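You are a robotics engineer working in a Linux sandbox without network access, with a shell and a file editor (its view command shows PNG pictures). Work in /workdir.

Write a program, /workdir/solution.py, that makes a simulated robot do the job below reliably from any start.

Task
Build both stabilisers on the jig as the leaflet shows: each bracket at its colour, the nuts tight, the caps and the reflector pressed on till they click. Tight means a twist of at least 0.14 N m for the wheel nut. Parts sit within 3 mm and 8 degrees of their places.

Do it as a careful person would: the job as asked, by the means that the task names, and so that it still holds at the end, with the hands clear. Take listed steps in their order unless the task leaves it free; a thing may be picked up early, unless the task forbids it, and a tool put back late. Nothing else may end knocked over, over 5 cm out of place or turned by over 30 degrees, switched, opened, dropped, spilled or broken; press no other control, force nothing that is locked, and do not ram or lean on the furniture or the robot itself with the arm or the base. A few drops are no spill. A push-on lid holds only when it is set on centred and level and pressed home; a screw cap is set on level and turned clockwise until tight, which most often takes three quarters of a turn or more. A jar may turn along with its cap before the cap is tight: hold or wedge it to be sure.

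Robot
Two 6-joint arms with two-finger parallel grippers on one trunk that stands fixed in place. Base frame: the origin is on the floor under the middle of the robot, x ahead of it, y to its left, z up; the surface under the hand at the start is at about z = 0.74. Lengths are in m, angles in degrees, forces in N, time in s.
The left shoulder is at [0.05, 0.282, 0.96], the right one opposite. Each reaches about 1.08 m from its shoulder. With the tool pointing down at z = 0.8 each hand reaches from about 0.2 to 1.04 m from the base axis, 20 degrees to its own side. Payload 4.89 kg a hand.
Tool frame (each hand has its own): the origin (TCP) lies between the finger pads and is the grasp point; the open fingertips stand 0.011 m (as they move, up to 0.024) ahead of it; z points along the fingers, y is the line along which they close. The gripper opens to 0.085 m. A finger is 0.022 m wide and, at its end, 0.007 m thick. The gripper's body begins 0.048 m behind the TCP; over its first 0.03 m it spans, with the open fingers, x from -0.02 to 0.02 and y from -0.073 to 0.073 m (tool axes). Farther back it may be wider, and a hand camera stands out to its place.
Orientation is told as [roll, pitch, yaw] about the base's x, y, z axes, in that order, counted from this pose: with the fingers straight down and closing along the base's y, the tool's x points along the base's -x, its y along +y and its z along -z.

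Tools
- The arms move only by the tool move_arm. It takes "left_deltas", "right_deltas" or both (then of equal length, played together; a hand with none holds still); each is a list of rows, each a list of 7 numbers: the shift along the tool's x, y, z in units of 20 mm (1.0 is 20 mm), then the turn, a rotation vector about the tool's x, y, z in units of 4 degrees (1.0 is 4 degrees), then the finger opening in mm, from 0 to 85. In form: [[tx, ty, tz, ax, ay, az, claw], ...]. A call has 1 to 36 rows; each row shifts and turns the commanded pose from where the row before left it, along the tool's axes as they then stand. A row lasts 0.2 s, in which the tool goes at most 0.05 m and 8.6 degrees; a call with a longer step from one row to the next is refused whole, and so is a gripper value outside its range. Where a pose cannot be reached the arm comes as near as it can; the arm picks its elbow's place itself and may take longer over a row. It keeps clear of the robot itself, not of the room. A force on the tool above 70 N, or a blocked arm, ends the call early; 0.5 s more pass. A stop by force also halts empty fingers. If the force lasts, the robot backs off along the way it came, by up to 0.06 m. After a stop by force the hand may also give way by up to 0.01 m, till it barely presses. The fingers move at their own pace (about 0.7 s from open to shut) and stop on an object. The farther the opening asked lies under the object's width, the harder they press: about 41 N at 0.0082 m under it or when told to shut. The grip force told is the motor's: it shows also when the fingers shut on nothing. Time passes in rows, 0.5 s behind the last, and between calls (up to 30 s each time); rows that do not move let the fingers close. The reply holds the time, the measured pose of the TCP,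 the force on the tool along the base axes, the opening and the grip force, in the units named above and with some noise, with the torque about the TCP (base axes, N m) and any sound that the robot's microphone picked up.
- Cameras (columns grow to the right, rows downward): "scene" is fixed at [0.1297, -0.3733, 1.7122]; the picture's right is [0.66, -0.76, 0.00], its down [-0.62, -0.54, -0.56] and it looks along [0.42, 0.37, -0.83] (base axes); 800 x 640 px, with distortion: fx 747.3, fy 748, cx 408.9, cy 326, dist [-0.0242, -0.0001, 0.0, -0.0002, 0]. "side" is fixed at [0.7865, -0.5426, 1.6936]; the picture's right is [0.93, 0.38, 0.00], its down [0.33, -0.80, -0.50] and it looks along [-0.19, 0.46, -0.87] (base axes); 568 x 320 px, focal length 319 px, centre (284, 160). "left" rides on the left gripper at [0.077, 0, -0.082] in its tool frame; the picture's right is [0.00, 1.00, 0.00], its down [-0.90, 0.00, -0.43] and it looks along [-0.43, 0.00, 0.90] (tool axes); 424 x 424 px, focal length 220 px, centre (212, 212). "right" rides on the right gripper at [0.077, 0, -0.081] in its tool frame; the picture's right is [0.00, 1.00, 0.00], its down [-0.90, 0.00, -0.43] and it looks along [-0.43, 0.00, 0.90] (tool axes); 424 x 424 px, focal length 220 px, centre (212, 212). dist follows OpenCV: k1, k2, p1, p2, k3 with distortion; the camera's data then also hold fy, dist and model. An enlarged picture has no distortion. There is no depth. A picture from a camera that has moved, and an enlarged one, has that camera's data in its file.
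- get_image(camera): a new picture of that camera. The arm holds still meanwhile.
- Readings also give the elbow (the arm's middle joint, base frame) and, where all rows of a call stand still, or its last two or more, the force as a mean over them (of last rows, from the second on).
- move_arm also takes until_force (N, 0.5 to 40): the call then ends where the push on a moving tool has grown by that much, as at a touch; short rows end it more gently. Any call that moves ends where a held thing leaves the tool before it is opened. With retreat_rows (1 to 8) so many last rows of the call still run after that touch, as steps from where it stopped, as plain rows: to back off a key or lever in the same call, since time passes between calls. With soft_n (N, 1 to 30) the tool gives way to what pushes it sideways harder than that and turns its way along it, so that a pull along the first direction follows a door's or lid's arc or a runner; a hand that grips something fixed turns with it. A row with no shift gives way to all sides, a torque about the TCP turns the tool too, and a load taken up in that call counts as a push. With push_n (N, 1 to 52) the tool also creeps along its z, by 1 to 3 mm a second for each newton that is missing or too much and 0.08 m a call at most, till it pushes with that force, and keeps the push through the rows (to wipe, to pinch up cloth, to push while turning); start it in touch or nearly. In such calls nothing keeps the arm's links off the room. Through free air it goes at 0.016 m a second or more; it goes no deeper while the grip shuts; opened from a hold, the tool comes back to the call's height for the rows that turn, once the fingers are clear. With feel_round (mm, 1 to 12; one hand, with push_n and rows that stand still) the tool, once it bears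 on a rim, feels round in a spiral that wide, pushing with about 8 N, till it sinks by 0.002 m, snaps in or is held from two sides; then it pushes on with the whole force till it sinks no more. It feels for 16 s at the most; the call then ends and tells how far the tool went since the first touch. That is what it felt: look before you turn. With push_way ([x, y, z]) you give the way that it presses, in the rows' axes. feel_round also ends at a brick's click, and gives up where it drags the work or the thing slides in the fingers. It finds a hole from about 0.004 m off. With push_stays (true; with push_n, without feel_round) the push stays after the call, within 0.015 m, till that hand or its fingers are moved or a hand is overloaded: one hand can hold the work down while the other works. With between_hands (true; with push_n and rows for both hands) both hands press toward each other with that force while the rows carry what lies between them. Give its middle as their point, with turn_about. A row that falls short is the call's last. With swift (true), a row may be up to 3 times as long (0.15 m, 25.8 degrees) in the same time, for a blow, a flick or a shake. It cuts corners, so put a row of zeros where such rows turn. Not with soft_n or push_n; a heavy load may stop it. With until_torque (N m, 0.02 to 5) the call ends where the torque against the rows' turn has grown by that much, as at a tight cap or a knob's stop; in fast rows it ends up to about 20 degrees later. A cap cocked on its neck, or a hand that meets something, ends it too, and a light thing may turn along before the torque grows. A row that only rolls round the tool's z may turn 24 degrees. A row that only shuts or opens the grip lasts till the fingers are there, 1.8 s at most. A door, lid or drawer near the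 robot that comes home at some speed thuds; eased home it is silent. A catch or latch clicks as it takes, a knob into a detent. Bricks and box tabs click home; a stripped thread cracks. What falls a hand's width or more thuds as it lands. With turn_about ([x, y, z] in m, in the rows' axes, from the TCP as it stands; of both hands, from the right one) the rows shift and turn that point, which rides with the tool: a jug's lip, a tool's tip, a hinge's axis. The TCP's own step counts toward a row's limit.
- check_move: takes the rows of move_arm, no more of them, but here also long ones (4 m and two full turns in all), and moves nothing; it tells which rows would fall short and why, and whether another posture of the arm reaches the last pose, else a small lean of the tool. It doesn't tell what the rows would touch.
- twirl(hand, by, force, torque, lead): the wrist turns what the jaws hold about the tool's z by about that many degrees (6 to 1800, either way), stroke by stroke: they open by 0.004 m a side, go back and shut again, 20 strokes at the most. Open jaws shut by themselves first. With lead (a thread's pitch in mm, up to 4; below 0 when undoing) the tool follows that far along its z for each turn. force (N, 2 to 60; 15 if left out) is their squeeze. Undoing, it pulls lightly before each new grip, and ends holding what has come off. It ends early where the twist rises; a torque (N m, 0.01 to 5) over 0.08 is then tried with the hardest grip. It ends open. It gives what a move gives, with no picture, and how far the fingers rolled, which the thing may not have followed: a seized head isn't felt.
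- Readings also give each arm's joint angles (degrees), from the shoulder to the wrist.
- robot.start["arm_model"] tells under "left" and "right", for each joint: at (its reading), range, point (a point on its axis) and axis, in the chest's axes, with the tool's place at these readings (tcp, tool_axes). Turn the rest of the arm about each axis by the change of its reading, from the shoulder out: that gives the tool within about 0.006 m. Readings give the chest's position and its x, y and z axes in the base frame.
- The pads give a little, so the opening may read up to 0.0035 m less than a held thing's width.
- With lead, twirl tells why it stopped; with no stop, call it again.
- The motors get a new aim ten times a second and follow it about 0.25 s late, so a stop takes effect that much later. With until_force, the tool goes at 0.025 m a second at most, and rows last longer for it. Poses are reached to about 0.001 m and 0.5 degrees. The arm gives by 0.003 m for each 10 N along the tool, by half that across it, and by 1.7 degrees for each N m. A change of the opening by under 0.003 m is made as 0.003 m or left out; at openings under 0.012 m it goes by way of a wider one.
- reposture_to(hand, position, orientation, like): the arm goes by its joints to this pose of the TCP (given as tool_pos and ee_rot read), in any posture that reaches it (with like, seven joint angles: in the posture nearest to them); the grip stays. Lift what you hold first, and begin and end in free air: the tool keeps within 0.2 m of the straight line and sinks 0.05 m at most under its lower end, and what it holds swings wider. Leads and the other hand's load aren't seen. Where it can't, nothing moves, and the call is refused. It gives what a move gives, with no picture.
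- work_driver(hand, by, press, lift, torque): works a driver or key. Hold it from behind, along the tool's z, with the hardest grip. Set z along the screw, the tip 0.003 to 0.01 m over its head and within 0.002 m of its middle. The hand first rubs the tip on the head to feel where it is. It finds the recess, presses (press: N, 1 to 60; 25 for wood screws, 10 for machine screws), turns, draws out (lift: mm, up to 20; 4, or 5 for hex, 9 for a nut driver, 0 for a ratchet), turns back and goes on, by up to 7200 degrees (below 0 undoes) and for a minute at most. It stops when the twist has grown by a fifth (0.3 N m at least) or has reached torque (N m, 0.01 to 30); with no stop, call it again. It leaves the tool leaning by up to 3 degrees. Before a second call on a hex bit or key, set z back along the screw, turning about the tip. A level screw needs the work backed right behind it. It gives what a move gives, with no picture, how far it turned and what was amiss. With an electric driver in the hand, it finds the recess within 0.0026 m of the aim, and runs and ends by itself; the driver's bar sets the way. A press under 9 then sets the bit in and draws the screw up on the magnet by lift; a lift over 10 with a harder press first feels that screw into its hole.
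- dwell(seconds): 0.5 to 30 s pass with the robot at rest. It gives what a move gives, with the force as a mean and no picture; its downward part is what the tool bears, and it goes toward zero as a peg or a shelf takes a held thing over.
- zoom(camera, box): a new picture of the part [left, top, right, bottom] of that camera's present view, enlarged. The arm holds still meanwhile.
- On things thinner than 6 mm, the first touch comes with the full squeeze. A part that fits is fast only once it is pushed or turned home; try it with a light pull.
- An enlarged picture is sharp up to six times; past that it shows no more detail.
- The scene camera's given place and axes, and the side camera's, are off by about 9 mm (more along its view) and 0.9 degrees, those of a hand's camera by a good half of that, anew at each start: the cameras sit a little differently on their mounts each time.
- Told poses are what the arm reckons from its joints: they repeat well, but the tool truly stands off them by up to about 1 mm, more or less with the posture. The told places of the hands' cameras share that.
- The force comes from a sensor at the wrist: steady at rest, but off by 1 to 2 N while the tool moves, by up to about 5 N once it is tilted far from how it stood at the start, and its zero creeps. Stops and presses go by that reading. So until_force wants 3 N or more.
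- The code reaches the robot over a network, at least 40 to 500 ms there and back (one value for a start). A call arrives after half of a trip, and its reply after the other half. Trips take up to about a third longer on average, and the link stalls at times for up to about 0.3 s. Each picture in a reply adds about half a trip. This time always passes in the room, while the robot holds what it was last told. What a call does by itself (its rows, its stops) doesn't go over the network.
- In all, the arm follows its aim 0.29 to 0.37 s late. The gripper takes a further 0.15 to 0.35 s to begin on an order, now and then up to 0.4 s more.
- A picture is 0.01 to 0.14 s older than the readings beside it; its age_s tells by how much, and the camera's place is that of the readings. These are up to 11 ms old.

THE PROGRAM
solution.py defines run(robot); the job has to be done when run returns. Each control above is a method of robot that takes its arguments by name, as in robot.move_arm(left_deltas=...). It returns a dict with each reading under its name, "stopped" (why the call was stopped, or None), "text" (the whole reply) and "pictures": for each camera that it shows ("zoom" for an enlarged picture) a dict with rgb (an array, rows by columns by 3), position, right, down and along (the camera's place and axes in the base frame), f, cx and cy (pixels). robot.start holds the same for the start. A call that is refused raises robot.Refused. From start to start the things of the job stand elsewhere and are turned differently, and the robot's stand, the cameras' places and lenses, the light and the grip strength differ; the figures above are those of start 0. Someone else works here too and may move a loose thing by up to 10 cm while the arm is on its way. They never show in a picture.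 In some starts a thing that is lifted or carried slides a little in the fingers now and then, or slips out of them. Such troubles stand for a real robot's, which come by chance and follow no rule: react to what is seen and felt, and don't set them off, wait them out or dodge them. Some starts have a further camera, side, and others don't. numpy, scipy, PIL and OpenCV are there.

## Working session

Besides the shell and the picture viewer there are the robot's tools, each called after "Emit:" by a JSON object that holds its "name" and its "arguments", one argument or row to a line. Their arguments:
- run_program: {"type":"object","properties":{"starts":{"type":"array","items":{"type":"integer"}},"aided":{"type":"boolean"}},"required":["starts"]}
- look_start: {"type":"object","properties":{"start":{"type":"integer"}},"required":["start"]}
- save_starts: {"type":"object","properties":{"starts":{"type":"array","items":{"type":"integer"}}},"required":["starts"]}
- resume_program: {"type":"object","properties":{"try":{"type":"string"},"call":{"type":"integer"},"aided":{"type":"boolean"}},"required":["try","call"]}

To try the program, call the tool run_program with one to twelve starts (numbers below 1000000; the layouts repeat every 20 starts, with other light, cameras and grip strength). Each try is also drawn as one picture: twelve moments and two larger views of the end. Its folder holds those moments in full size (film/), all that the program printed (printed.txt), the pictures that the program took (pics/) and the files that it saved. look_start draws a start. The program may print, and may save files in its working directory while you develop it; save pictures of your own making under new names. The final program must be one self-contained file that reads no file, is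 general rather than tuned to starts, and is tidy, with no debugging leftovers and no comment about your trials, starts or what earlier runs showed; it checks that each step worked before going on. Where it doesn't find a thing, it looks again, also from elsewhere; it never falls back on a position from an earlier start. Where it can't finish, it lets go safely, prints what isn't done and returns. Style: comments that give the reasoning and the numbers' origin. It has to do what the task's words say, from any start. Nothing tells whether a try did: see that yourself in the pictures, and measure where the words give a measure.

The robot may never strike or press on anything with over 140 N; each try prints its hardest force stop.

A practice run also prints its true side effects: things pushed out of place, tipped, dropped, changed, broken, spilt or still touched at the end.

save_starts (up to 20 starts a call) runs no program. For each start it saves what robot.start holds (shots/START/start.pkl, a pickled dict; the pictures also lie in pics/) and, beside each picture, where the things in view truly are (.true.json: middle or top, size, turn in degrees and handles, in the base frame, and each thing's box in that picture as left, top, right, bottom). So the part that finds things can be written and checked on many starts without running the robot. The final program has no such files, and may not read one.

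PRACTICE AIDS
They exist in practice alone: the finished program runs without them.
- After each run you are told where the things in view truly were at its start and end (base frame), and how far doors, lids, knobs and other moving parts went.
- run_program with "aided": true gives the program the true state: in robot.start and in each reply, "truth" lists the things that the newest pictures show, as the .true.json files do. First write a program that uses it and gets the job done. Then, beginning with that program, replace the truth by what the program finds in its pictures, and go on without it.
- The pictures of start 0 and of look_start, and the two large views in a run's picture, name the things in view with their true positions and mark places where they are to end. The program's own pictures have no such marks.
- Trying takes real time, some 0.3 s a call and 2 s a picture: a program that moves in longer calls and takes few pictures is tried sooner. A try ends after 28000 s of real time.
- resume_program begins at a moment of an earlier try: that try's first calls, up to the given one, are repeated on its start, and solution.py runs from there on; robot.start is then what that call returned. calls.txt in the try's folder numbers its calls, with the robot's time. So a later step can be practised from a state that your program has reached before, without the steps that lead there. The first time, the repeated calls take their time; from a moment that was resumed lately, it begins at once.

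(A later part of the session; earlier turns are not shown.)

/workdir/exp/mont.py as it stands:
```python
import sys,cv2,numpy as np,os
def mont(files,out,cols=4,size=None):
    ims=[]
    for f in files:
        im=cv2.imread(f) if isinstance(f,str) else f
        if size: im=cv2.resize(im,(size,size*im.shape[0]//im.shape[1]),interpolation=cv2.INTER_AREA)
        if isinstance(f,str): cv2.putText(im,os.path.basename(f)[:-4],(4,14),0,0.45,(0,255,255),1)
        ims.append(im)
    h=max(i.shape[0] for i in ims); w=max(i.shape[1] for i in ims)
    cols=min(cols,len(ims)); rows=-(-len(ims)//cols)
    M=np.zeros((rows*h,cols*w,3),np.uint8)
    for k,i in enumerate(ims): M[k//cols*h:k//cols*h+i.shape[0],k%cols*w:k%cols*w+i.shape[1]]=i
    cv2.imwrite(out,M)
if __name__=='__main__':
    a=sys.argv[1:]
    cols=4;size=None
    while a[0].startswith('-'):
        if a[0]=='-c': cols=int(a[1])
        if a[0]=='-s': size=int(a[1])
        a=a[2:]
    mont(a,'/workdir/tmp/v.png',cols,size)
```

```bash
cd /workdir && grep -n "cap" runs/020_start0/log.txt | cut -c1-220 | head -40
```

```text
378: 930 1750.7  == move: cap 1  [cp 930] cpu 154 real 2382
380: 939 1767.2  measure cap [ 391.07 -184.01  739.54] ax[ 0.14 -0.04] s0.83 moved [ 1.12 -0.17 -0.4 ] 
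381: 939 1767.2  pick cap left cost 0.00 open 49 [ 391.06 -184.08  766.38] tilt 0 posture [238.79   0.62]
392: 966 1811.9  measure cap [696.7  115.67 835.82] ax[-0.3   0.08] s0.80 moved [ 0.33 -0.33 -0.01] 
393: 966 1811.9  == move: cap -1  [cp 966] cpu 157 real 2463
395: 975 1827.0  measure cap [366.44 397.22 740.07] ax[-0.41 -0.17] s0.90 moved [-0.09  0.04 -0.12] 
396: 975 1827.0  pick cap right cost 0.00 open 49 [366.38 397.44 766.94] tilt 0 posture [51.54 -0.77]
397: 981 1836.7  !! TROUBLE the cap didn't come between the fingers
398: 981 1836.7  == move: cap -1 lost ['cap']  [cp 981] cpu 158 real 2486
399: 981 1836.7  find again cap [366.44 397.22 740.07] ax[-0.41 -0.17] s0.90
400: 992 1851.4  found cap [366.7  397.22 740.11] ax[ 0. -0.] s0.83
401: 992 1851.4  == move: cap -1  [cp 992] cpu 159 real 2498
403:1001 1866.7  measure cap [366.62 397.13 740.03] ax[-0.45 -0.29] s0.86 moved [-0.07 -0.09 -0.08] 
404:1001 1866.7  pick cap right cost 0.10 open 49 [366.47 397.4  766.94] tilt 1 posture [51.56 42.87]
405:1007 1874.4  !! TROUBLE the cap didn't come between the fingers
406:1007 1874.4  == move: cap -1 lost ['cap']  [cp 1007] cpu 160 real 2514
407:1007 1874.4  find again cap [366.62 397.13 740.03] ax[-0.45 -0.29] s0.86
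408:1018 1888.2  found cap [366.55 397.32 740.17] ax[ 0. -0.] s0.83
409:1018 1888.2  == move: cap -1  [cp 1018] cpu 161 real 2525
411:1027 1904.2  measure cap [366.52 397.12 740.14] ax[-0.56  0.01] s0.86 moved [-0.03 -0.21 -0.02] 
412:1027 1904.2  pick cap right cost 0.09 open 49 [366.55 397.39 767.  ] tilt 1 posture [ 50.64 -42.49]
413:1033 1911.3  !! TROUBLE the cap didn't come between the fingers
414:1033 1911.3  == move: cap -1 lost ['cap']  [cp 1033] cpu 163 real 2541
415:1033 1911.3  find again cap [366.52 397.12 740.14] ax[-0.56  0.01] s0.86
416:1044 1924.4  found cap [366.66 397.35 739.86] ax[ 0. -0.] s0.84
417:1044 1924.4  == move: cap -1  [cp 1044] cpu 163 real 2551
419:1053 1937.0  measure cap [366.74 397.39 740.42] ax[-0.28  0.37] s0.87 moved [0.08 0.04 0.57] 
420:1053 1937.0  pick cap right cost 0.39 open 49 [366.93 397.51 767.28] tilt 0 posture [ 50.94 -87.62]
421:1059 1944.3  !! TROUBLE the cap didn't come between the fingers
422:1059 1944.3  == move: cap -1 lost ['cap']  [cp 1059] cpu 165 real 2564
423:1059 1944.3  find again cap [366.74 397.39 740.42] ax[-0.28  0.37] s0.87
424:1070 1958.2  found cap [366.68 397.36 739.96] ax[ 0. -0.] s0.83
425:1070 1958.2  == move: cap -1  [cp 1070] cpu 165 real 2573
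427:1079 1971.2  measure cap [366.41 397.23 740.09] ax[-0.39 -0.17] s0.89 moved [-0.27 -0.12  0.13] 
428:1079 1971.2  pick cap right cost 1.50 open 49 [366.35 397.44 766.95] tilt 0 posture [51.64  0.81]
429:1085 1978.0  !! TROUBLE the cap didn't come between the fingers
430:1085 1978.0  == move: cap -1 lost ['cap']  [cp 1085] cpu 167 real 2585
431:1085 1978.0  find again cap [366.41 397.23 740.09] ax[-0.39 -0.17] s0.89
432:1096 1992.6  found cap [366.8  397.34 740.  ] ax[0. 0.] s0.82
433:1096 1992.6  == move: cap -1  [cp 1096] cpu 167 real 2594
```

```bash
cd /workdir && sed -n 975,983p runs/020_start0/calls.txt | cut -c1-260; ls runs/020_start0/pics | sed -n '1,3p'; ls runs/020_start0/pics | wc -l; cat exp/pic.py; sed -n 378,397p runs/020_start0/log.txt | cut -c1-250
```

```text
975 1827.2 s zoom
976 1829.3 s move_arm
977 1829.5 s zoom
978 1832.6 s move_arm
979 1834.2 s move_arm
980 1835.7 s move_arm
981 1836.7 s move_arm
982 1841.6 s move_arm
983 1843.9 s move_arm
000_left.json
000_left.png
000_right.json
892
"""pic.py folder call... : montage of the zooms at these calls"""
import sys,glob,os
sys.path.insert(0,'/workdir/exp')
from mont import mont
def pics(folder):
    calls=[int(l.split()[0]) for l in open(folder+'/calls.txt') if l.split()[-1]=='zoom']
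    files=sorted(glob.glob(folder+'/pics/*zoom.png'),key=lambda f:int(os.path.basename(f).split('_')[0]))
    return dict(zip(calls[len(calls)-len(files):],files))
if __name__=='__main__':
    P=pics(glob.glob('/workdir/runs/'+sys.argv[1]+'*')[0]); mont([P[int(c)] for c in sys.argv[2:]],'/workdir/tmp/v.png',4,300)
 930 1750.7  == move: cap 1  [cp 930] cpu 154 real 2382
 935 1762.2  measure wheel [696.59 115.9  813.83] ax[-0.19 -0.42] s0.74 moved [ 0.38 -0.15  0.07] 
 939 1767.2  measure cap [ 391.07 -184.01  739.54] ax[ 0.14 -0.04] s0.83 moved [ 1.12 -0.17 -0.4 ] 
 939 1767.2  pick cap left cost 0.00 open 49 [ 391.06 -184.08  766.38] tilt 0 posture [238.79   0.62]
 945 1777.6  in hand [ 1.1  -0.02 26.31] lean [-0.11  0.15] s0.68 moved 0.26 w 37.6
 945 1777.6  == put on left  [cp 945] cpu 156 real 2405
 947 1781.7  in hand [ 1.09  0.01 26.31] lean [-0.12  0.16] s0.73 moved 0.04 w 37.6
 952 1788.3  settle [0.36 0.29 0.54] -> [0.56 0.19 0.24]
 953 1791.3    > move_arm {'until_force': 5.0} | stopped in row the force on the tool changed by  [] [697.2 115.5 863. ] F [-0.9, 1.1, 1.3] M [-0.17, -0.11, 0.0] 0.0376 -0.2
 953 1791.3  lowered: short 0.86 F [-0.9  1.1  1.3] at [697.2 115.5 863. ] posture [206.54  -0.2 ]
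 955 1794.9  == press  [cp 955] cpu 156 real 2428
 959 1802.3    > move_arm {'until_force': 5.0} | stopped in row the force on the tool changed by  [] [696. 116. 889.] F [-0.4, 1.3, 2.1] M [-0.2, -0.05, 0.0] 0.0 -0.2
 960 1804.7    > move_arm {'push_n': 20, 'push_way': [0.00029756284765045956, -0.0002822058649805286, 0.9999999159080973]} |  [] [696.9 115.7 888.3] F [-4.2, 2.7, 21.4] M [-0.18, 0.06, 0.0] 0.0 -0.2
 961 1807.1    > move_arm {'push_n': 32, 'push_way': [0.0003100560688398427, -0.00028450010984153965, 0.9999999114624571]} |  ['heard: snap'] [696.5 115.5 887.3] F [-7.9, 3.6, 31.1] M [-0.06, 0.11, -0.02] 0.0 -0.2
 966 1811.9  measure cap [696.7  115.67 835.82] ax[-0.3   0.08] s0.80 moved [ 0.33 -0.33 -0.01] 
 966 1811.9  == move: cap -1  [cp 966] cpu 157 real 2463
 971 1822.2  measure wheel [695.   -35.09 813.98] ax[-0.1  -0.17] s0.77 moved [-0.29 -0.35 -0.03] 
 975 1827.0  measure cap [366.44 397.22 740.07] ax[-0.41 -0.17] s0.90 moved [-0.09  0.04 -0.12] 
 975 1827.0  pick cap right cost 0.00 open 49 [366.38 397.44 766.94] tilt 0 posture [51.54 -0.77]
 981 1836.7  !! TROUBLE the cap didn't come between the fingers
```

```bash
cd /workdir && sed -n 3,22p runs/020_start13/log.txt | cut -c1-250; python3 exp/pic.py runs/020_start13 110 112 114 118 119 121 122 135 137 2>&1 | tail -3
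```

```text
 104   48.5  == move: bolt 1  [cp 104] cpu 49 real 289
 109   88.5  measure jig [695.01 -60.15 740.04] ax[ 0. -0.] s0.63 yaw 0.0 moved [-0.52 -0.67  0.04] 
 113   93.2  measure bolt [443.65  35.06 749.58] ax[-0.1  -0.08] s0.78 yaw 117.2 moved [-0.38 -0.97 -0.46] 
 113   93.2  pick bolt left cost 0.00 open 20 [443.54  35.19 816.1 ] tilt 0 posture [247.02  -2.05]
 120  102.7  in hand [-1.67  0.08 79.35] lean [-0.1   1.74] s0.58 moved 14.34 w 9.2
 120  102.7  == put on left  [cp 120] cpu 53 real 322
 122  107.7  in hand [-1.56  0.05 79.26] lean [-0.01  1.92] s0.68 moved 0.17 w 9.2
 127  112.9  settle [-0.23 -0.27  0.01] -> [-0.23 -0.27  0.51]
 128  115.8    > move_arm {'until_force': 5.0} | stopped in row the force on the tool changed by  [] [691.7  17.3 870.5] F [0.8, 0.1, 0.4] M [0.0, 0.06, 0.02] 0.0092 -11.1
 129  118.4    > move_arm {'until_force': 14} | stopped in row the force on the tool changed by  [] [692.7  16.4 870.3] F [0.7, 0.1, 0.9] M [0.0, 0.04, 0.02] 0.0092 -11.1
 129  118.4  lowered: short 2.69 F [0.7 0.1 0.9] at [692.7  16.4 870.3] posture [168.49 -11.12]
 131  120.9  settle [-0.03 -0.03 -0.19] -> [-0.03 -0.03 -0.19]
 132  123.7    > move_arm {'until_force': 5.0} | stopped in row the force on the tool changed by  [] [692.4  16.6 870.1] F [0.5, 0.0, 0.8] M [0.0, 0.07, 0.01] 0.0092 -11.1
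 132  123.7  lowered: short 2.49 F [0.5 0.  0.8] at [692.4  16.6 870.1] posture [169.35 -11.13]
 138  130.8  measure bolt [695.01  14.85 788.44] ax[0. 0.] s0.24 yaw 120.2 moved [0. 0. 0.] FAILED
 138  130.8  !! TROUBLE the bolt isn't on its seat
 138  130.8  == move: bolt 1 lost ['bolt']  [cp 138] cpu 55 real 343
 138  130.8  find again bolt [695.01  14.85 788.44] ax[0. 0.] s0.24 yaw 120.2
 148  143.1  found bolt [774.19 -56.5  748.89] ax[-87.13 -31.19] s0.49 yaw -160.3
 148  143.1  == move: bolt 1  [cp 148] cpu 89 real 390
    P=pics(glob.glob('/workdir/runs/'+sys.argv[1]+'*')[0]); mont([P[int(c)] for c in sys.argv[2:]],'/workdir/tmp/v.png',4,300)
           ~~~~~~~~~~~~~~~~~~~~~~~~~~~~~~~~~~~~~~~~~~~^^^
IndexError: list index out of range
```

```bash
cd /workdir && python3 exp/pic.py 020_start13 111 113 115 120 122 136 138 2>&1 | tail -3; cp tmp/v.png tmp/v1.png;  python3 exp/pic.py 020_start0 973 975 977 | tail -2; sed -n 113,139p runs/020_start13/calls.txt | tr '\n' ';'
```

```text
113 93.3 s zoom;114 95.2 s move_arm;115 95.3 s zoom;116 98.6 s move_arm;117 100.2 s move_arm;118 102.7 s move_arm;119 102.9 s zoom;120 103.1 s zoom;121 107.7 s move_arm;122 107.8 s zoom;123 109.1 s move_arm;124 110.0 s move_arm;125 111.0 s move_arm;126 111.9 s move_arm;127 112.9 s move_arm;128 115.8 s move_arm;129 118.4 s move_arm;130 119.9 s move_arm;131 120.9 s move_arm;132 123.7 s move_arm;133 125.1 s move_arm;134 126.8 s move_arm;135 128.3 s move_arm;136 128.5 s zoom;137 130.8 s move_arm;138 131.0 s zoom;139 134.2 s move_arm;
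```

View /workdir/tmp/v1.png

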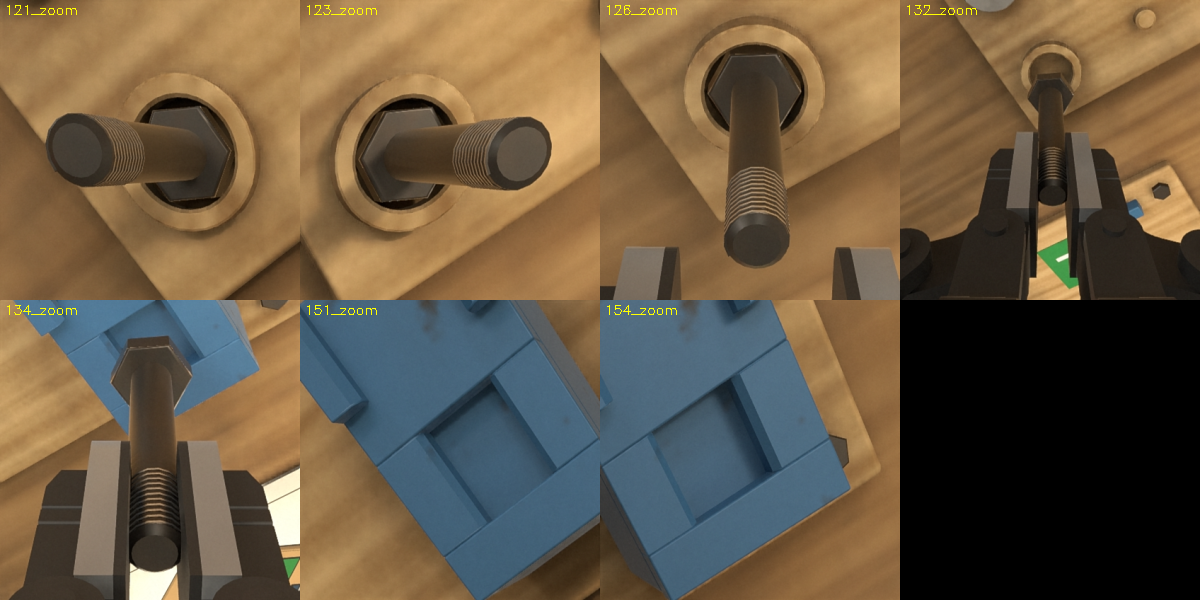

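View /workdir/tmp/v.png

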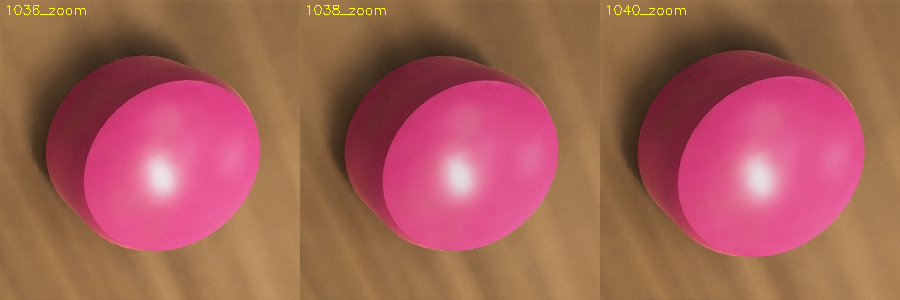

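```bash
cd /workdir && grep -v "move_arm\|settle\|measure bolt\|== put on" runs/020_start3/log.txt | cut -c1-170 | head -190 | awk 'NR>8' | cut -c1-170 | grep -v "== move" | head -130
```

```text
 136  154.9  measure jig [ 795.34 -110.16  740.45] ax[ 0.   -0.01] s0.67 yaw -0.0 moved [-0.06  0.5  -0.24] 
 140  160.2  pick bolt right cost 0.01 open 20 [ 666.38 -300.05  816.28] tilt 0 posture [304.51   8.19]
 146  172.1  in hand [-0.17  0.15 65.66] lean [-0.12  0.04] s0.57 moved 0.42 w 9.5
 148  175.3  in hand [-0.18  0.12 65.68] lean [-0.09  0.04] s0.57 moved 0.11 w 9.5
 155  186.1  lowered: short 6.67 F [0.1 0.  0.9] at [ 795.3 -185.2  861.2] posture [140.28  -7.13]
 162  196.4  lowered: short 5.47 F [ 0.6  0.3 -0.3] at [ 797.2 -185.   860. ] posture [139.11  -7.13]
 169  207.2  lowered: short 6.37 F [0.5 0.  1. ] at [ 794.5 -185.5  860.9] posture [141.19  -7.11]
 176  217.5  lowered: short 6.07 F [0.5 0.  0.4] at [ 795.3 -184.3  860.6] posture [140.13  -7.2 ]
 183  227.9  lowered: short 6.87 F [0.  0.4 1.2] at [ 795.7 -186.1  861.4] posture [140.13  -7.06]
 190  238.4  lowered: short 5.47 F [-0.1  0.9  0.9] at [ 798.6 -184.7  860. ] posture [137.26  -7.13]
 197  249.1  lowered: short 6.17 F [0.5 0.  1.1] at [ 792.9 -184.7  860.7] posture [142.5   -7.19]
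 202  252.6  in hand [ 3.87  0.24 67.84] lean [-0.5  11.06] s0.48 moved 7.51 w 9.5
 204  256.1  in hand [ 4.09  0.26 67.83] lean [-0.58 11.19] s0.57 moved 0.24 w 9.5
 211  267.2  lowered: short 5.22 F [0.4 0.1 0.6] at [ 786.3 -185.8  861.4] posture [197.23  -5.8 ]
 218  278.2  lowered: short 5.12 F [ 0.5 -0.2  0.3] at [ 787.8 -185.6  861.3] posture [195.77  -5.8 ]
 225  289.1  lowered: short 5.02 F [ 0.1 -0.3  0.4] at [ 784.8 -185.2  861.2] posture [198.49  -5.87]
 232  300.1  lowered: short 5.12 F [0.6 0.2 1.3] at [ 786.2 -184.3  861.3] posture [196.86  -5.92]
 239  311.3  lowered: short 4.92 F [0.6 0.3 0. ] at [ 786.  -186.3  861.1] posture [197.74  -5.77]
 246  322.7  lowered: short 2.82 F [0.9 0.  0.5] at [ 789.1 -184.3  859. ] posture [195.2   -5.75]
 253  334.2  lowered: short 4.92 F [0.5 0.  0.3] at [ 783.8 -186.4  861.1] posture [200.61  -5.61]
 255  336.9  !! TROUBLE the bolt won't go on
 255  336.9  set down bolt
 259  348.7  find again bolt [478.92 -19.05 737.65] ax[0.02 0.12] s0.00 yaw -30.2
 269  359.0  found bolt [476.29 -21.45 740.03] ax[ 0. -0.] s0.74 yaw 23.4
 273  366.3  measure jig [ 795.27 -110.09  740.41] ax[ 0.01 -0.01] s0.64 yaw -0.0 moved [-0.08  0.07 -0.05] 
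 277  371.4  pick bolt right cost 0.00 open 20 [475.86 -21.19 805.85] tilt 0 posture [278.65  -5.68]
 283  382.4  in hand [-0.19 -0.05 66.76] lean [0.05 0.21] s0.74 moved 0.44 w 9.5
 285  386.8  in hand [-0.22  0.03 66.78] lean [0.06 0.15] s0.70 moved 0.12 w 9.5
 288  393.2  lowered: short -0.27 F [0.5 0.4 1.4] at [ 795.1 -185.2  855.3] posture [143.7   -7.78]
 294  401.8  put aside spacer [664.71 -69.41 748.19] ax[0. 0.] s0.65
 299  420.5  measure spacer [664.56 -70.66 748.08] ax[0.6  0.91] s0.66 moved [-0.15 -1.26 -0.1 ] 
 299  420.5  pick spacer left cost 0.89 open 30 [665.04 -70.97 774.12] tilt 1 posture [142.16   3.71]
 305  438.6  in hand [-0.62  0.04 25.12] lean [-0.03  0.2 ] s0.75 moved 0.63 w 19.4
 305  438.6  set down spacer
 306  440.8  !! TROUBLE the spacer slipped out of the fingers
 308  443.9  find again spacer [518.07 -20.05 769.78] ax[ 0.2  -0.11] s0.00
 318  455.3  found spacer [572.24 -55.7  739.99] ax[0. 0.] s0.64
 326  468.3  measure green bracket [751.96  33.86 788.17] ax[-0.06 -0.12] s0.82 yaw -81.9 moved [-0.7  -1.67 -0.11] 
 326  468.3  pick green bracket left cost 0.26 open 36 [742.31 101.78 782.3 ] tilt 0 posture [173.43 -67.18]
 332  479.2  in hand [-67.36   0.42  -6.59] lean [-0.17  0.29] s0.83 moved 1.27 w 25.8
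 334  483.8  in hand [-67.27   0.13  -7.09] lean [-0.14 -0.14] s0.85 moved 0.31 w 25.8
 340  495.9  lowered: short 1.52 F [-1.2 -0.3 -0.8] at [727.  -35.6 790.1] posture [115.01  24.79]
 346  503.8  measure green bracket [794.23 -35.61 795.57] ax[-0.38  0.24] s0.86 yaw -0.0 moved [-0.4  -0.25  0.06] 
 346  503.8  put aside red bracket [ 795.21 -925.32  776.6 ] ax[-49.43  14.11] s0.75 yaw -9.5
 346  503.8  !! TROUBLE the red bracket can't be got at
 346  503.8  find again red bracket [ 795.21 -925.32  776.6 ] ax[-49.43  14.11] s0.75 yaw -9.5
 455  591.3  stock: short [] weak []
 455  591.3  found spacer [ 522.21 -142.76  739.9 ] ax[-0.  0.] s0.62
 455  591.3  put aside red bracket [ 618.68 -866.42  828.17] ax[104.38 -68.  ] s0.74 yaw 159.0
 455  591.3  !! TROUBLE the red bracket can't be got at
 455  591.3  find again red bracket [ 618.68 -866.42  828.17] ax[104.38 -68.  ] s0.74 yaw 159.0
 563  701.8  stock: short [] weak []
 563  701.8  found spacer [ 522.21 -142.73  740.17] ax[0. 0.] s0.63
 571  745.0  measure red bracket [ 726.99 -264.67  787.37] ax[-0.21  0.29] s0.80 yaw 101.8 moved [-0.65  0.74 -0.77] 
 571  745.0  pick red bracket right cost 0.57 open 36 [ 740.99 -331.8   781.78] tilt 0 posture [238.37 105.61]
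 577  755.7  in hand [-67.67  -0.37  -6.23] lean [0.29 0.12] s0.73 moved 0.57 w 25.8
 579  760.9  in hand [-67.63  -0.12  -6.33] lean [0.33 0.11] s0.80 moved 0.23 w 25.8
 585  772.9  lowered: short 0.31 F [ 0.8 -0.1 -0.8] at [ 726.9 -185.8  789.6] posture [218.76  -7.95]
 591  780.7  measure red bracket [ 794.8  -185.47  795.41] ax[0.08 0.17] s0.84 yaw 0.3 moved [-0.09 -0.23 -0.34] 
 600  801.3  measure spacer [572.63 -56.55 739.44] ax[-1.17 -1.83] s0.52 moved [ 0.32 -1.16 -0.32] 
 600  801.3  pick spacer left cost 1.27 open 30 [571.66 -55.92 765.67] tilt 2 posture [238.56  -3.99]
 606  825.9  in hand [-0.29  0.01 25.81] lean [0.07 0.07] s0.68 moved 0.59 w 19.8
 608  829.6  in hand [-0.29 -0.   25.78] lean [0.06 0.26] s0.61 moved 0.10 w 19.8
 614  842.2  lowered: short 0.36 F [-1.6  0.7  1.3] at [794.6 -35.  825.8] posture [57.16  7.88]
 620  851.6  measure spacer [794.26 -35.19 799.8 ] ax[-0.12 -0.15] s0.79 moved [-0.13  0.39  0.14] 
 629  869.1  measure spacer [ 522.27 -143.17  739.86] ax[-1.02 -0.38] s0.62 moved [ 0.06 -0.44 -0.31] 
 629  869.1  pick spacer right cost 1.15 open 30 [ 522.09 -142.72  765.73] tilt 1 posture [235.74  -5.2 ]
 635  887.0  in hand [ 0.17 -0.02 25.81] lean [-0.14  0.27] s0.68 moved 0.50 w 19.8
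 637  891.5  in hand [ 0.16 -0.03 25.87] lean [-0.15  0.44] s0.61 moved 0.12 w 19.8
 643  904.2  lowered: short 0.29 F [ 1.2 -0.4  0.6] at [ 794.6 -185.5  825.7] posture [150.55  -7.87]
 649  913.7  measure spacer [ 794.75 -185.77  799.39] ax[-0.04 -0.02] s0.80 moved [-0.04 -0.7  -0.15] 
 658  929.9  measure washer [600.07  65.83 757.3 ] ax[-1.52 -0.14] s0.76 moved [ 0.07 -0.41 -0.77] 
 658  929.9  pick washer left cost 0.01 open 38 [599.97  66.41 778.32] tilt 2 posture [286.3    1.53]
 664  939.3  in hand [-0.98 -0.08 20.7 ] lean [-0.01  0.09] s0.65 moved 0.74 w 27.0
 667  942.1  in hand [-7.38  0.46 22.99] lean [-0.1  -6.63] s0.46 moved 9.04 w 27.0
 669  946.8  in hand [-7.44  0.58 22.95] lean [-0.11 -6.66] s0.48 moved 0.15 w 27.0
 675  955.3  lowered: short 40.69 F [-0.8  0.6  0.3] at [790.6 -39.4 876.5] posture [39.88 66.13]
 678  958.1  in hand [-7.64  0.52 22.88] lean [-0.13 -6.66] s0.51 moved 0.24 w 27.0
 681  963.4  lowered: short 40.53 F [-0.9  0.5  2. ] at [791.1 -40.  876.3] posture [39.31 66.19]
 682  965.1  !! TROUBLE the washer won't go on
 682  965.1  set down washer
 686  976.2  find again washer [ 538.4  -178.31  741.72] ax[-4.55 -4.88] s0.00
 697  993.0  found washer [ 534.51 -172.55  740.  ] ax[0. 0.] s0.82
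 706 1010.0  measure washer [658.54 162.43 757.92] ax[-2.4   0.48] s0.73 moved [ 0.15 -0.43  0.21] 
 706 1010.0  pick washer left cost 0.01 open 38 [658.73 163.31 778.86] tilt 2 posture [278.06   6.2 ]
 712 1020.2  in hand [ 0.14  0.06 20.54] lean [0.26 0.18] s0.66 moved 0.63 w 28.1
 714 1024.2  in hand [ 0.17  0.12 20.54] lean [0.27 0.23] s0.70 moved 0.08 w 28.1
 717 1032.6  lowered: short 0.12 F [0.1 0.6 1.1] at [794.7 -35.8 832.9] posture [55.34 -7.04]
 723 1040.6  measure washer [793.71 -35.97 812.14] ax[ 0.2  -0.23] s0.70 moved [-0.52 -0.27 -0.1 ] 
 732 1060.2  measure washer [ 614.19 -300.09  757.81] ax[-0.03  0.84] s0.73 moved [-0.18 -0.3   0.08] 
 732 1060.2  pick washer right cost 0.00 open 38 [ 614.56 -300.08  778.87] tilt 1 posture [269.39   1.57]
 738 1071.0  in hand [-0.18  0.05 21.19] lean [-0.17  0.24] s0.71 moved 0.58 w 28.1
 740 1074.8  in hand [-0.17  0.13 21.26] lean [-0.16  0.42] s0.70 moved 0.17 w 28.1
 746 1086.1  lowered: short 0.15 F [ 0.6 -0.3  1.6] at [ 794.3 -185.5  833.2] posture [149.91   7.33]
 752 1094.3  measure washer [ 794.75 -185.58  811.83] ax[-0.03 -0.03] s0.73 moved [ 0.21 -0.41  0.03] 
 761 1110.8  measure bush [586.44 -85.43 738.86] ax[ 0.23 -0.38] s0.65 moved [ 0.16 -1.01 -1.31] 
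 761 1110.8  pick bush left cost 0.06 open 25 [586.18 -85.56 776.06] tilt 0 posture [197.4   -4.06]
 767 1121.8  in hand [-0.51  0.03 35.46] lean [ 0.02 -1.36] s0.69 moved 1.73 w 14.8
 768 1124.0  !! TROUBLE the bush slipped out of the fingers
 770 1127.6  find again bush [598.11 -83.58 855.44] ax[-0.67 -1.07] s0.00
 781 1144.7  found bush [596.98 -90.22 747.61] ax[35.84 83.54] s0.64
 789 1160.6  measure bush [ 730.43 -485.93  738.76] ax[-0.29 -0.09] s0.67 moved [ 0.06 -0.91 -1.29] 
 789 1160.6  pick bush right cost 0.10 open 25 [ 730.36 -485.73  775.96] tilt 0 posture [254.21  -2.79]
 795 1171.2  in hand [-0.17 -0.05 36.9 ] lean [ 0.21 -0.38] s0.71 moved 0.58 w 14.8
 797 1175.5  in hand [-0.31 -0.06 36.91] lean [ 0.24 -0.66] s0.72 moved 0.16 w 14.8
 803 1187.0  lowered: short -0.94 F [3.4 0.4 2.4] at [794.3 -34.9 849.8] posture [85.51 -3.47]
 809 1196.7  measure bush [793.92 -34.93 813.67] ax[0.35 0.28] s0.84 moved [-0.7  -0.07 -0.16] 
 809 1196.7  put aside bush [596.98 -90.22 747.61] ax[35.84 83.54] s0.64
 814 1208.5  measure bush [596.21 -91.26 747.84] ax[36.01 83.39] s0.55 moved [-0.77 -1.05  0.23] 
 814 1208.5  pick bush left cost 1.01 open 25 [596.   -91.17 768.06] tilt 30 posture [288.96  10.25]
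 820 1219.1  in hand [-17.26   0.26  32.9 ] lean [ -0.68 -59.39] s0.65 moved 1.11 w 14.8
 820 1219.1  set down bush
 824 1230.0  find again bush [538.06 -59.71 741.06] ax[-4.49  0.01] s0.00
 834 1243.3  found bush [538.05 -59.35 740.06] ax[-0. -0.] s0.69
 843 1259.4  measure bush [538.45 -58.78 740.06] ax[-0.32 -0.29] s0.63 moved [0.4  0.57 0.  ] 
 843 1259.4  pick bush right cost 0.18 open 25 [538.25 -58.58 777.25] tilt 0 posture [297.92   1.92]
 849 1271.1  in hand [-0.87  0.01 37.2 ] lean [-0.02 -0.77] s0.67 moved 0.62 w 14.8
 851 1275.1  in hand [-1.04  0.01 37.27] lean [ 0.01 -1.19] s0.66 moved 0.23 w 14.8
 857 1286.6  lowered: short -0.05 F [-0.2 -0.6  4.4] at [ 794.6 -185.8  850.8] posture [139.82  22.21]
 863 1295.2  measure bush [ 794.68 -185.76  812.95] ax[-0.16 -0.06] s0.83 moved [-0.08 -0.32 -0.62] 
 868 1306.9  measure bush [793.34 -36.11 813.21] ax[-0.05  0.19] s0.75 moved [-0.57 -1.18 -0.45] 
 872 1313.7  measure wheel [950.58 237.83 740.2 ] ax[-0.   -0.11] s0.68 moved [-0.33  0.01  0.29] 
 872 1313.7  pick wheel left cost 1.05 open 42 [950.48 237.83 786.39] tilt 0 posture [15.46  4.71]
 878 1323.3  in hand [-0.05  0.02 46.59] lean [-0.05 -0.15] s0.64 moved 0.30 w 31.2
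 880 1328.3  in hand [-0.04  0.02 46.51] lean [-0.03 -0.  ] s0.64 moved 0.13 w 31.2
 886 1338.6  lowered: short 9.97 F [-0.9  0.5  0.8] at [793.7 -36.4 869.7] posture [46.79 -7.11]
 889 1342.6  in hand [-0.04  0.03 46.5 ] lean [-0.03 -0.06] s0.65 moved 0.04 w 31.2
 895 1354.0  lowered: short 1.08 F [-1.2  0.4  0.7] at [794.5 -36.2 860.8] posture [47.93 -7.17]
 901 1361.5  measure wheel [794.08 -36.61 813.91] ax[-0.33 -0.21] s0.74 moved [ 0.64 -0.52  0.7 ] 
 906 1371.8  measure bush [ 794.84 -186.21  813.02] ax[-0.14 -0.1 ] s0.80 moved [ 0.16 -0.46  0.07] 
```

```bash
cd /workdir && for s in 0 1 2 3 5 7 8 12 13 16; do echo "== $s"; awk '/== move: bolt/{on=1} /== move: green/{on=0} on' runs/020_start$s/log.txt | grep "measure bolt\|lowered\|in hand" | awk '/lowered/{printf "  [%s]", $5; next} /in hand/{printf " ih%s,%s,%s", $5,$6,$7; next} {printf "\n"; printf "%s", substr($0,1,5) substr($0,21,70)}' | cut -c1-260; echo; done
```

```text
== 0

 113  bolt [492.99 188.03 749.69] ax[ 0.4  -0.26] s0.65 yaw 103.8 moved [ 0 ih[-0.06,-0.19,66.84] ih[,0.07,-0.11  [5.39]  [6.69]  [6.49]  [6.79]  [6.49]  [5.19]  [6.19] ih[,2.09,-0.12 ih[,2.18,-0.05  [3.89]  [3.49]  [3.59]  [3.99]  [3.39]  [3.29]  [3.49]
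 242  bolt [ 574.8  -150.25  749.94] ax[-0.25  0.32] s0.66 yaw -8.6 moved [ ih[-0.13,-0.26,66.57] ih[,0.08,-0.23  [6.12]  [5.62]  [5.62]  [6.52]  [5.52]  [5.12]  [5.92] ih[,4.28,0.08 ih[,4.21,-0.01  [3.73]  [3.43]  [3.53]  [3.23]  [3.43]  [3.13]  [2.83]
 374  bolt [391.42 -47.3  739.53] ax[ 0.01 -0.04] s0.63 yaw -145.2 moved [  ih[-0.33,-0.09,65.57] ih[-0.31,-0.09,65.59]  [0.04]
 391  bolt [695.54 115.5  788.67] ax[ 0.03 -0.11] s0.69 yaw -119.5 moved [0
 400  bolt [351.85  73.04 740.51] ax[-0.04  0.14] s0.65 yaw 148.3 moved [-0 ih[-0.09,-0.16,66.78] ih[-0.16,-0.11,66.79]  [6.26]  [5.76]  [5.86]  [5.66]  [6.66]  [5.16]  [6.36] ih[,7.78,-0.03 ih[,7.71,-0.06  [0.29]
 471  bolt [695.19 -34.82 789.09] ax[-0.14  0.08] s0.74 yaw 119.9 moved [-0

== 1

 113  bolt [577.69 237.7  749.84] ax[-0.22 -0.06] s0.69 yaw 118.2 moved [ 0 ih[,0.58,0.05 ih[,0.59,0.01  [5.33]  [5.43]  [6.53]  [5.03]  [5.93]  [5.43]  [6.23] ih[,8.3,0. ih[,8.28,-0.  [6.98]  [8.08]  [6.78]  [6.88]  [7.08]  [7.28]  [6.38]
 243  bolt [ 566.74 -151.42  749.48] ax[ 0.05 -0.23] s0.71 yaw -56.1 moved  ih[,0.43,0.04 ih[,0.56,-0.01  [-0.17]
 260  bolt [695.77 114.6  788.55] ax[ 0.26 -0.22] s0.67 yaw -60.9 moved [ 0
 269  bolt [395.56 215.38 739.64] ax[ 0.22 -0.12] s0.61 yaw 6.9 moved [-0.1 ih[,0.53,-0.02 ih[,0.53,0.02  [6.06]  [-0.24]
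 296  bolt [695.62 -34.68 788.62] ax[-0.24 -0.27] s0.69 yaw 0.4 moved [ 0.4

== 2

 113  bolt [559.64 180.9  749.94] ax[ 0.09 -0.06] s0.71 yaw 118.1 moved [-0 ih[,0.19,-0.01 ih[,0.12,-0.03  [0.10]
 133  bolt [744.53  64.62 789.2 ] ax[ 0.08 -0.03] s0.69 yaw 120.3 moved [-0
 142  bolt [ 616.84 -190.64  750.08] ax[0.13 0.05] s0.66 yaw -56.7 moved [  ih[,0.33,0.07 ih[,0.27,-0.  [0.37]
 161  bolt [745.19 -84.91 788.72] ax[-0.03  0.08] s0.65 yaw -59.1 moved [-0

== 3

 113  bolt [651.99  62.74 750.02] ax[ 0.1  -0.15] s0.70 yaw 117.3 moved [ 0 ih[-0.2,0.2,65.92] ih[-0.28,0.2,65.93]  [0.28]
 131  bolt [794.82 -35.57 789.7 ] ax[-0.07 -0.15] s0.69 yaw 120.0 moved [-0
 140  bolt [ 666.49 -299.6   749.77] ax[ 0.39 -0.08] s0.69 yaw -53.3 moved  ih[-0.17,0.15,65.66] ih[-0.18,0.12,65.68]  [6.67]  [5.47]  [6.37]  [6.07]  [6.87]  [5.47]  [6.17] ih[,3.87,0.24 ih[,4.09,0.26  [5.22]  [5.12]  [5.02]  [5.12]  [4.92]  [2.82]  [4.92]
 277  bolt [475.89 -21.13 739.35] ax[ 0.05 -0.03] s0.73 yaw 24.7 moved [-0. ih[-0.19,-0.05,66.76] ih[-0.22,0.03,66.78]  [-0.27]
 294  bolt [ 795.22 -185.28  789.18] ax[-0.   -0.17] s0.72 yaw 0.3 moved [-

== 5
 ih[,5.48,0.19
 137  bolt [673.31 131.43 750.19] ax[-0.05  0.2 ] s0.72 yaw 128.3 moved [ 0 ih[-0.6,-0.01,66.35] ih[-0.61,0.01,66.31]  [0.10]
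 154  bolt [894.31 114.66 788.74] ax[ 0.18 -0.05] s0.67 yaw 120.5 moved [-0
 163  bolt [ 778.81 -167.92  749.34] ax[0.01 0.15] s0.77 yaw -59.5 moved [  ih[,7.28,0. ih[,7.28,-0.03  [0.04]
 180  bolt [894.89 -34.35 788.21] ax[ 0.12 -0.28] s0.70 yaw -60.5 moved [-0

== 7

 113  bolt [566.74 280.7  748.83] ax[ 0.03 -0.05] s0.72 yaw 119.2 moved [-0 ih[,0.08,-0.07 ih[,0.03,-0.  [1.31]
 133  bolt [695.   164.91 788.65] ax[-0.13 -0.08] s0.65 yaw 120.0 moved [-0
 142  bolt [569.58 -94.43 748.75] ax[0.12 0.03] s0.72 yaw -73.7 moved [-0.2 ih[-0.32,0.15,66.33] ih[-0.34,0.17,66.33]  [-0.78]
 162  bolt [694.58  15.07 788.61] ax[-0.    0.01] s0.77 yaw -59.4 moved [-0

== 8

 113  bolt [619.99  -0.61 750.49] ax[-0.89  0.67] s0.61 yaw 114.9 moved [-0 ih[-0.32,0.03,66.34] ih[-0.38,0.05,66.38]  [-0.14]
 130  bolt [844.85  15.74 789.51] ax[-0.02  0.05] s0.62 yaw 120.9 moved [-0 ih[69.48,0.28,32.86]
 163  bolt [ 729.74 -242.4   750.54] ax[-0.08  0.17] s0.68 yaw -63.2 moved  ih[-1.15,0.33,65.73] ih[-1.28,0.36,65.79]  [-0.10]
 183  bolt [ 844.26 -134.7   789.95] ax[-0.23  0.3 ] s0.62 yaw -59.5 moved 

== 12

 113  bolt [643.12 232.82 749.61] ax[0.78 0.07] s0.72 yaw 153.4 moved [-0.0 ih[-0.65,-0.09,66.26] ih[-0.74,-0.,66.27]  [0.51]
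 130  bolt [845.52 165.52 788.51] ax[ 0.13 -0.01] s0.69 yaw -180.0 moved [0
 139  bolt [608.42   1.28 749.41] ax[-0.19  0.14] s0.71 yaw -53.0 moved [-0 ih[-0.61,0.04,65.44] ih[-0.83,0.1,65.45]  [0.06]
 159  bolt [844.98  14.36 787.8 ] ax[-0.1   0.11] s0.69 yaw -60.9 moved [ 0

== 13

 113  bolt [443.65  35.06 749.58] ax[-0.1  -0.08] s0.78 yaw 117.2 moved [-0 ih[-1.67,0.08,79.35] ih[-1.56,0.05,79.26]  [2.69]  [2.49]
 138  bolt [695.01  14.85 788.44] ax[0. 0.] s0.24 yaw 120.2 moved [0. 0. 0.
 156  bolt [ 565.97 -250.31  750.15] ax[-0.18  0.1 ] s0.73 yaw -64.4 moved  ih[,0.31,0.13 ih[,0.16,0.09  [0.80]
 173  bolt [694.78  14.85 788.65] ax[-0.18  0.01] s0.71 yaw -58.3 moved [-0
 177  bolt [772.49 -57.98 749.91] ax[-89.58 -31.8 ] s0.47 yaw -160.4 moved 
 193  bolt [772.46 -57.89 750.32] ax[-89.64 -32.01] s0.45 yaw -160.3 moved 
 209  bolt [772.63 -57.97 750.52] ax[-89.88 -32.03] s0.45 yaw -160.4 moved 
 225  bolt [772.5  -57.83 750.19] ax[-89.67 -31.97] s0.46 yaw -160.3 moved 
 241  bolt [772.46 -58.08 750.2 ] ax[-90.04 -31.11] s0.44 yaw -161.0 moved 
 257  bolt [772.36 -58.02 749.76] ax[-89.38 -31.7 ] s0.48 yaw -160.4 moved  ih[-46.78,0.1,15.42]
 283  bolt [ 434.12 -102.12  747.45] ax[-46.17 -81.46] s0.46 yaw 66.6 moved
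 301  bolt [ 434.53 -102.13  747.65] ax[-46.26 -81.06] s0.50 yaw -119.7 mov ih[-42.55,0.28,36.6
 327  bolt [424.43 -95.39 747.9 ] ax[-46.23 -81.21] s0.48 yaw -119.7 moved 
 345  bolt [424.34 -95.44 747.75] ax[-46.31 -81.08] s0.52 yaw -119.7 moved  ih[-41.41,0.26,37.05]
 371  bolt [424.86 -95.7  747.79] ax[-47.03 -80.54] s0.48 yaw -120.3 moved 
 389  bolt [424.89 -95.47 748.2 ] ax[-46.99 -81.14] s0.50 yaw -120.1 moved 
 407  bolt [425.04 -95.66 747.8 ] ax[-46.86 -80.83] s0.51 yaw -120.1 moved  ih[-41.62,0.32,37.24]
 433  bolt [423.88 -95.09 750.6 ] ax[-47.24 -82.47] s0.41 yaw -129.0 moved  ih[-42.23,-0.15,33.84]
 459  bolt [424.11 -94.65 747.43] ax[-48.42 -79.82] s0.52 yaw -121.3 moved 

== 16

 113  bolt [666.25 129.32 750.02] ax[-0.05  0.02] s0.72 yaw 121.6 moved [ 0 ih[,0.07,0.11 ih[,0.13,0.13  [-0.57]
 132  bolt [795.1   14.47 789.66] ax[ 0.03 -0.03] s0.60 yaw 119.8 moved [-0
 141  bolt [ 522.92 -110.83  750.72] ax[ 0.03 -0.06] s0.74 yaw -26.8 moved  ih[-0.08,-0.26,66.17] ih[-0.08,-0.13,66.21]  [0.08]
 161  bolt [ 794.79 -133.99  789.86] ax[0.46 0.01] s0.69 yaw -59.9 moved [-
```

```bash
cd /workdir && cat exp/dev.py exp/d4.py | head -120; python3 exp/pic.py 020_start3 138 140 146 148 ; ls runs/020_start3/pics | sed -n 290,300p
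```

```text
import sys,glob,json,os
sys.path.insert(0,'/workdir/exp')
for _f in sorted(glob.glob('/workdir/src/*.py')): exec(compile(open(_f).read(),_f,'exec'))
from mont import mont
np.set_printoptions(precision=2,suppress=True,linewidth=200)
def loadpic(f):
    d=json.load(open(f[:-4]+'.json')); d['rgb']=cv2.imread(f)[...,::-1].copy(); return d
def overlay(view,bodies,screens=(),k=2,col=(0,255,0)):
    im=cv2.resize(view.rgb[...,::-1],None,fx=k,fy=k,interpolation=cv2.INTER_CUBIC)
    for b in bodies:
        e=visible_edges(b,view,[s for s in screens if s is not b])
        if not len(e): continue
        _,px,n=drawn(b.T,e,view)
        for p in px: cv2.circle(im,tuple(int(v) for v in np.round(((p+.5)*k-.5)*16)),16,col,-1,cv2.LINE_AA,4)
    return im
def fit_params(build,x0,views,reach=2.0,fixed=()):
    """build(dict)->Body with a constant number of edges"""
    names=[n for n in x0 if n not in fixed]; x={k:v+1.234e-4*(i+1) for i,(k,v) in enumerate(x0.items())}
    for span in (reach,reach,reach*.6,reach*.4,.7,.6,.5):
        b=build(x); C=[]
        for v in views:
            e=b.shape.edges_from(apply(inv(b.T),v.eye)); P=apply(b.T,e[:,:3])
            keep=v.shows(P)&~b.hides(P,v.eye)&(np.linalg.norm(np.cross(e[:,3:]@b.T[:3,:3].T,unit(P-v.eye)),axis=1)>.2)
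            _,px,n=drawn(b.T,e[keep],v); sc=v.scale(b.middle)
            o,w=nearest_steps(v,px,n,max(2,span*sc)); C.append((v,keep,px+o[:,None]*n,n,w/sc))
        def res(y):
            bb=build({**x,**dict(zip(names,y))}); out=[]
            for v,keep,t,n,w in C:
                e=bb.shape.edges_from(apply(inv(bb.T),v.eye))[keep]
                out.append(((v.project(apply(bb.T,e[:,:3]))-t)*n).sum(1)*w)
            out.append((y-np.array([x0[n] for n in names]))*0.02)
            return np.concatenate(out)
        y=np.array([x[n] for n in names],float); r0=res(y); J=np.array([(res(y+1e-6*e)-r0)/1e-6 for e in np.eye(len(y))]).T; d=y*0
        for it in range(6):
            w=1/(1+((r0+J@d)/(span*.3*(2 if it<2 else 1)))**2)**2; d=-np.linalg.solve(J.T*w@J+0.05*np.eye(len(y)),J.T*w@r0)
        x.update(zip(names,y+d))
    b=build(x); print({k:round(float(v),2) for k,v in x.items()},'agree',round(agreement(b,views),2))
    return b
def tri(obs):
    A=np.zeros((3,3)); B=np.zeros(3)
    for v,px in obs:
        d=v.rays(px); M=np.eye(3)-np.outer(d,d); A+=M; B+=M@v.eye
    return np.linalg.solve(A,B)
from d1 import *
ims=[]
for a in sys.argv[1:]:
    n,x,y,z=map(int,a.split(',')); V=prep(n); B=load_det(n); p=vec(x,y,z); k=0
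    for v in V:
        if v.shows(p[None],border=40)[0] and k<3:
            c=v.cropped(p+np.array([[-45,-45,0],[45,45,0],[45,-45,0],[-45,45,0]]),0); im=overlay(c,B,B,k=2)[::-1,::-1]; ims.append(cv2.resize(im,(300,300))); k+=1
    ims+=[ims[-1]*0]*(3-k)
mont(ims,'/workdir/tmp/v.png',6)
1130_zoom.png
1132_zoom.json
1132_zoom.png
1134_zoom.json
1134_zoom.png
1136_zoom.json
1136_zoom.png
1138_zoom.json
1138_zoom.png
113_zoom.json
113_zoom.png
```

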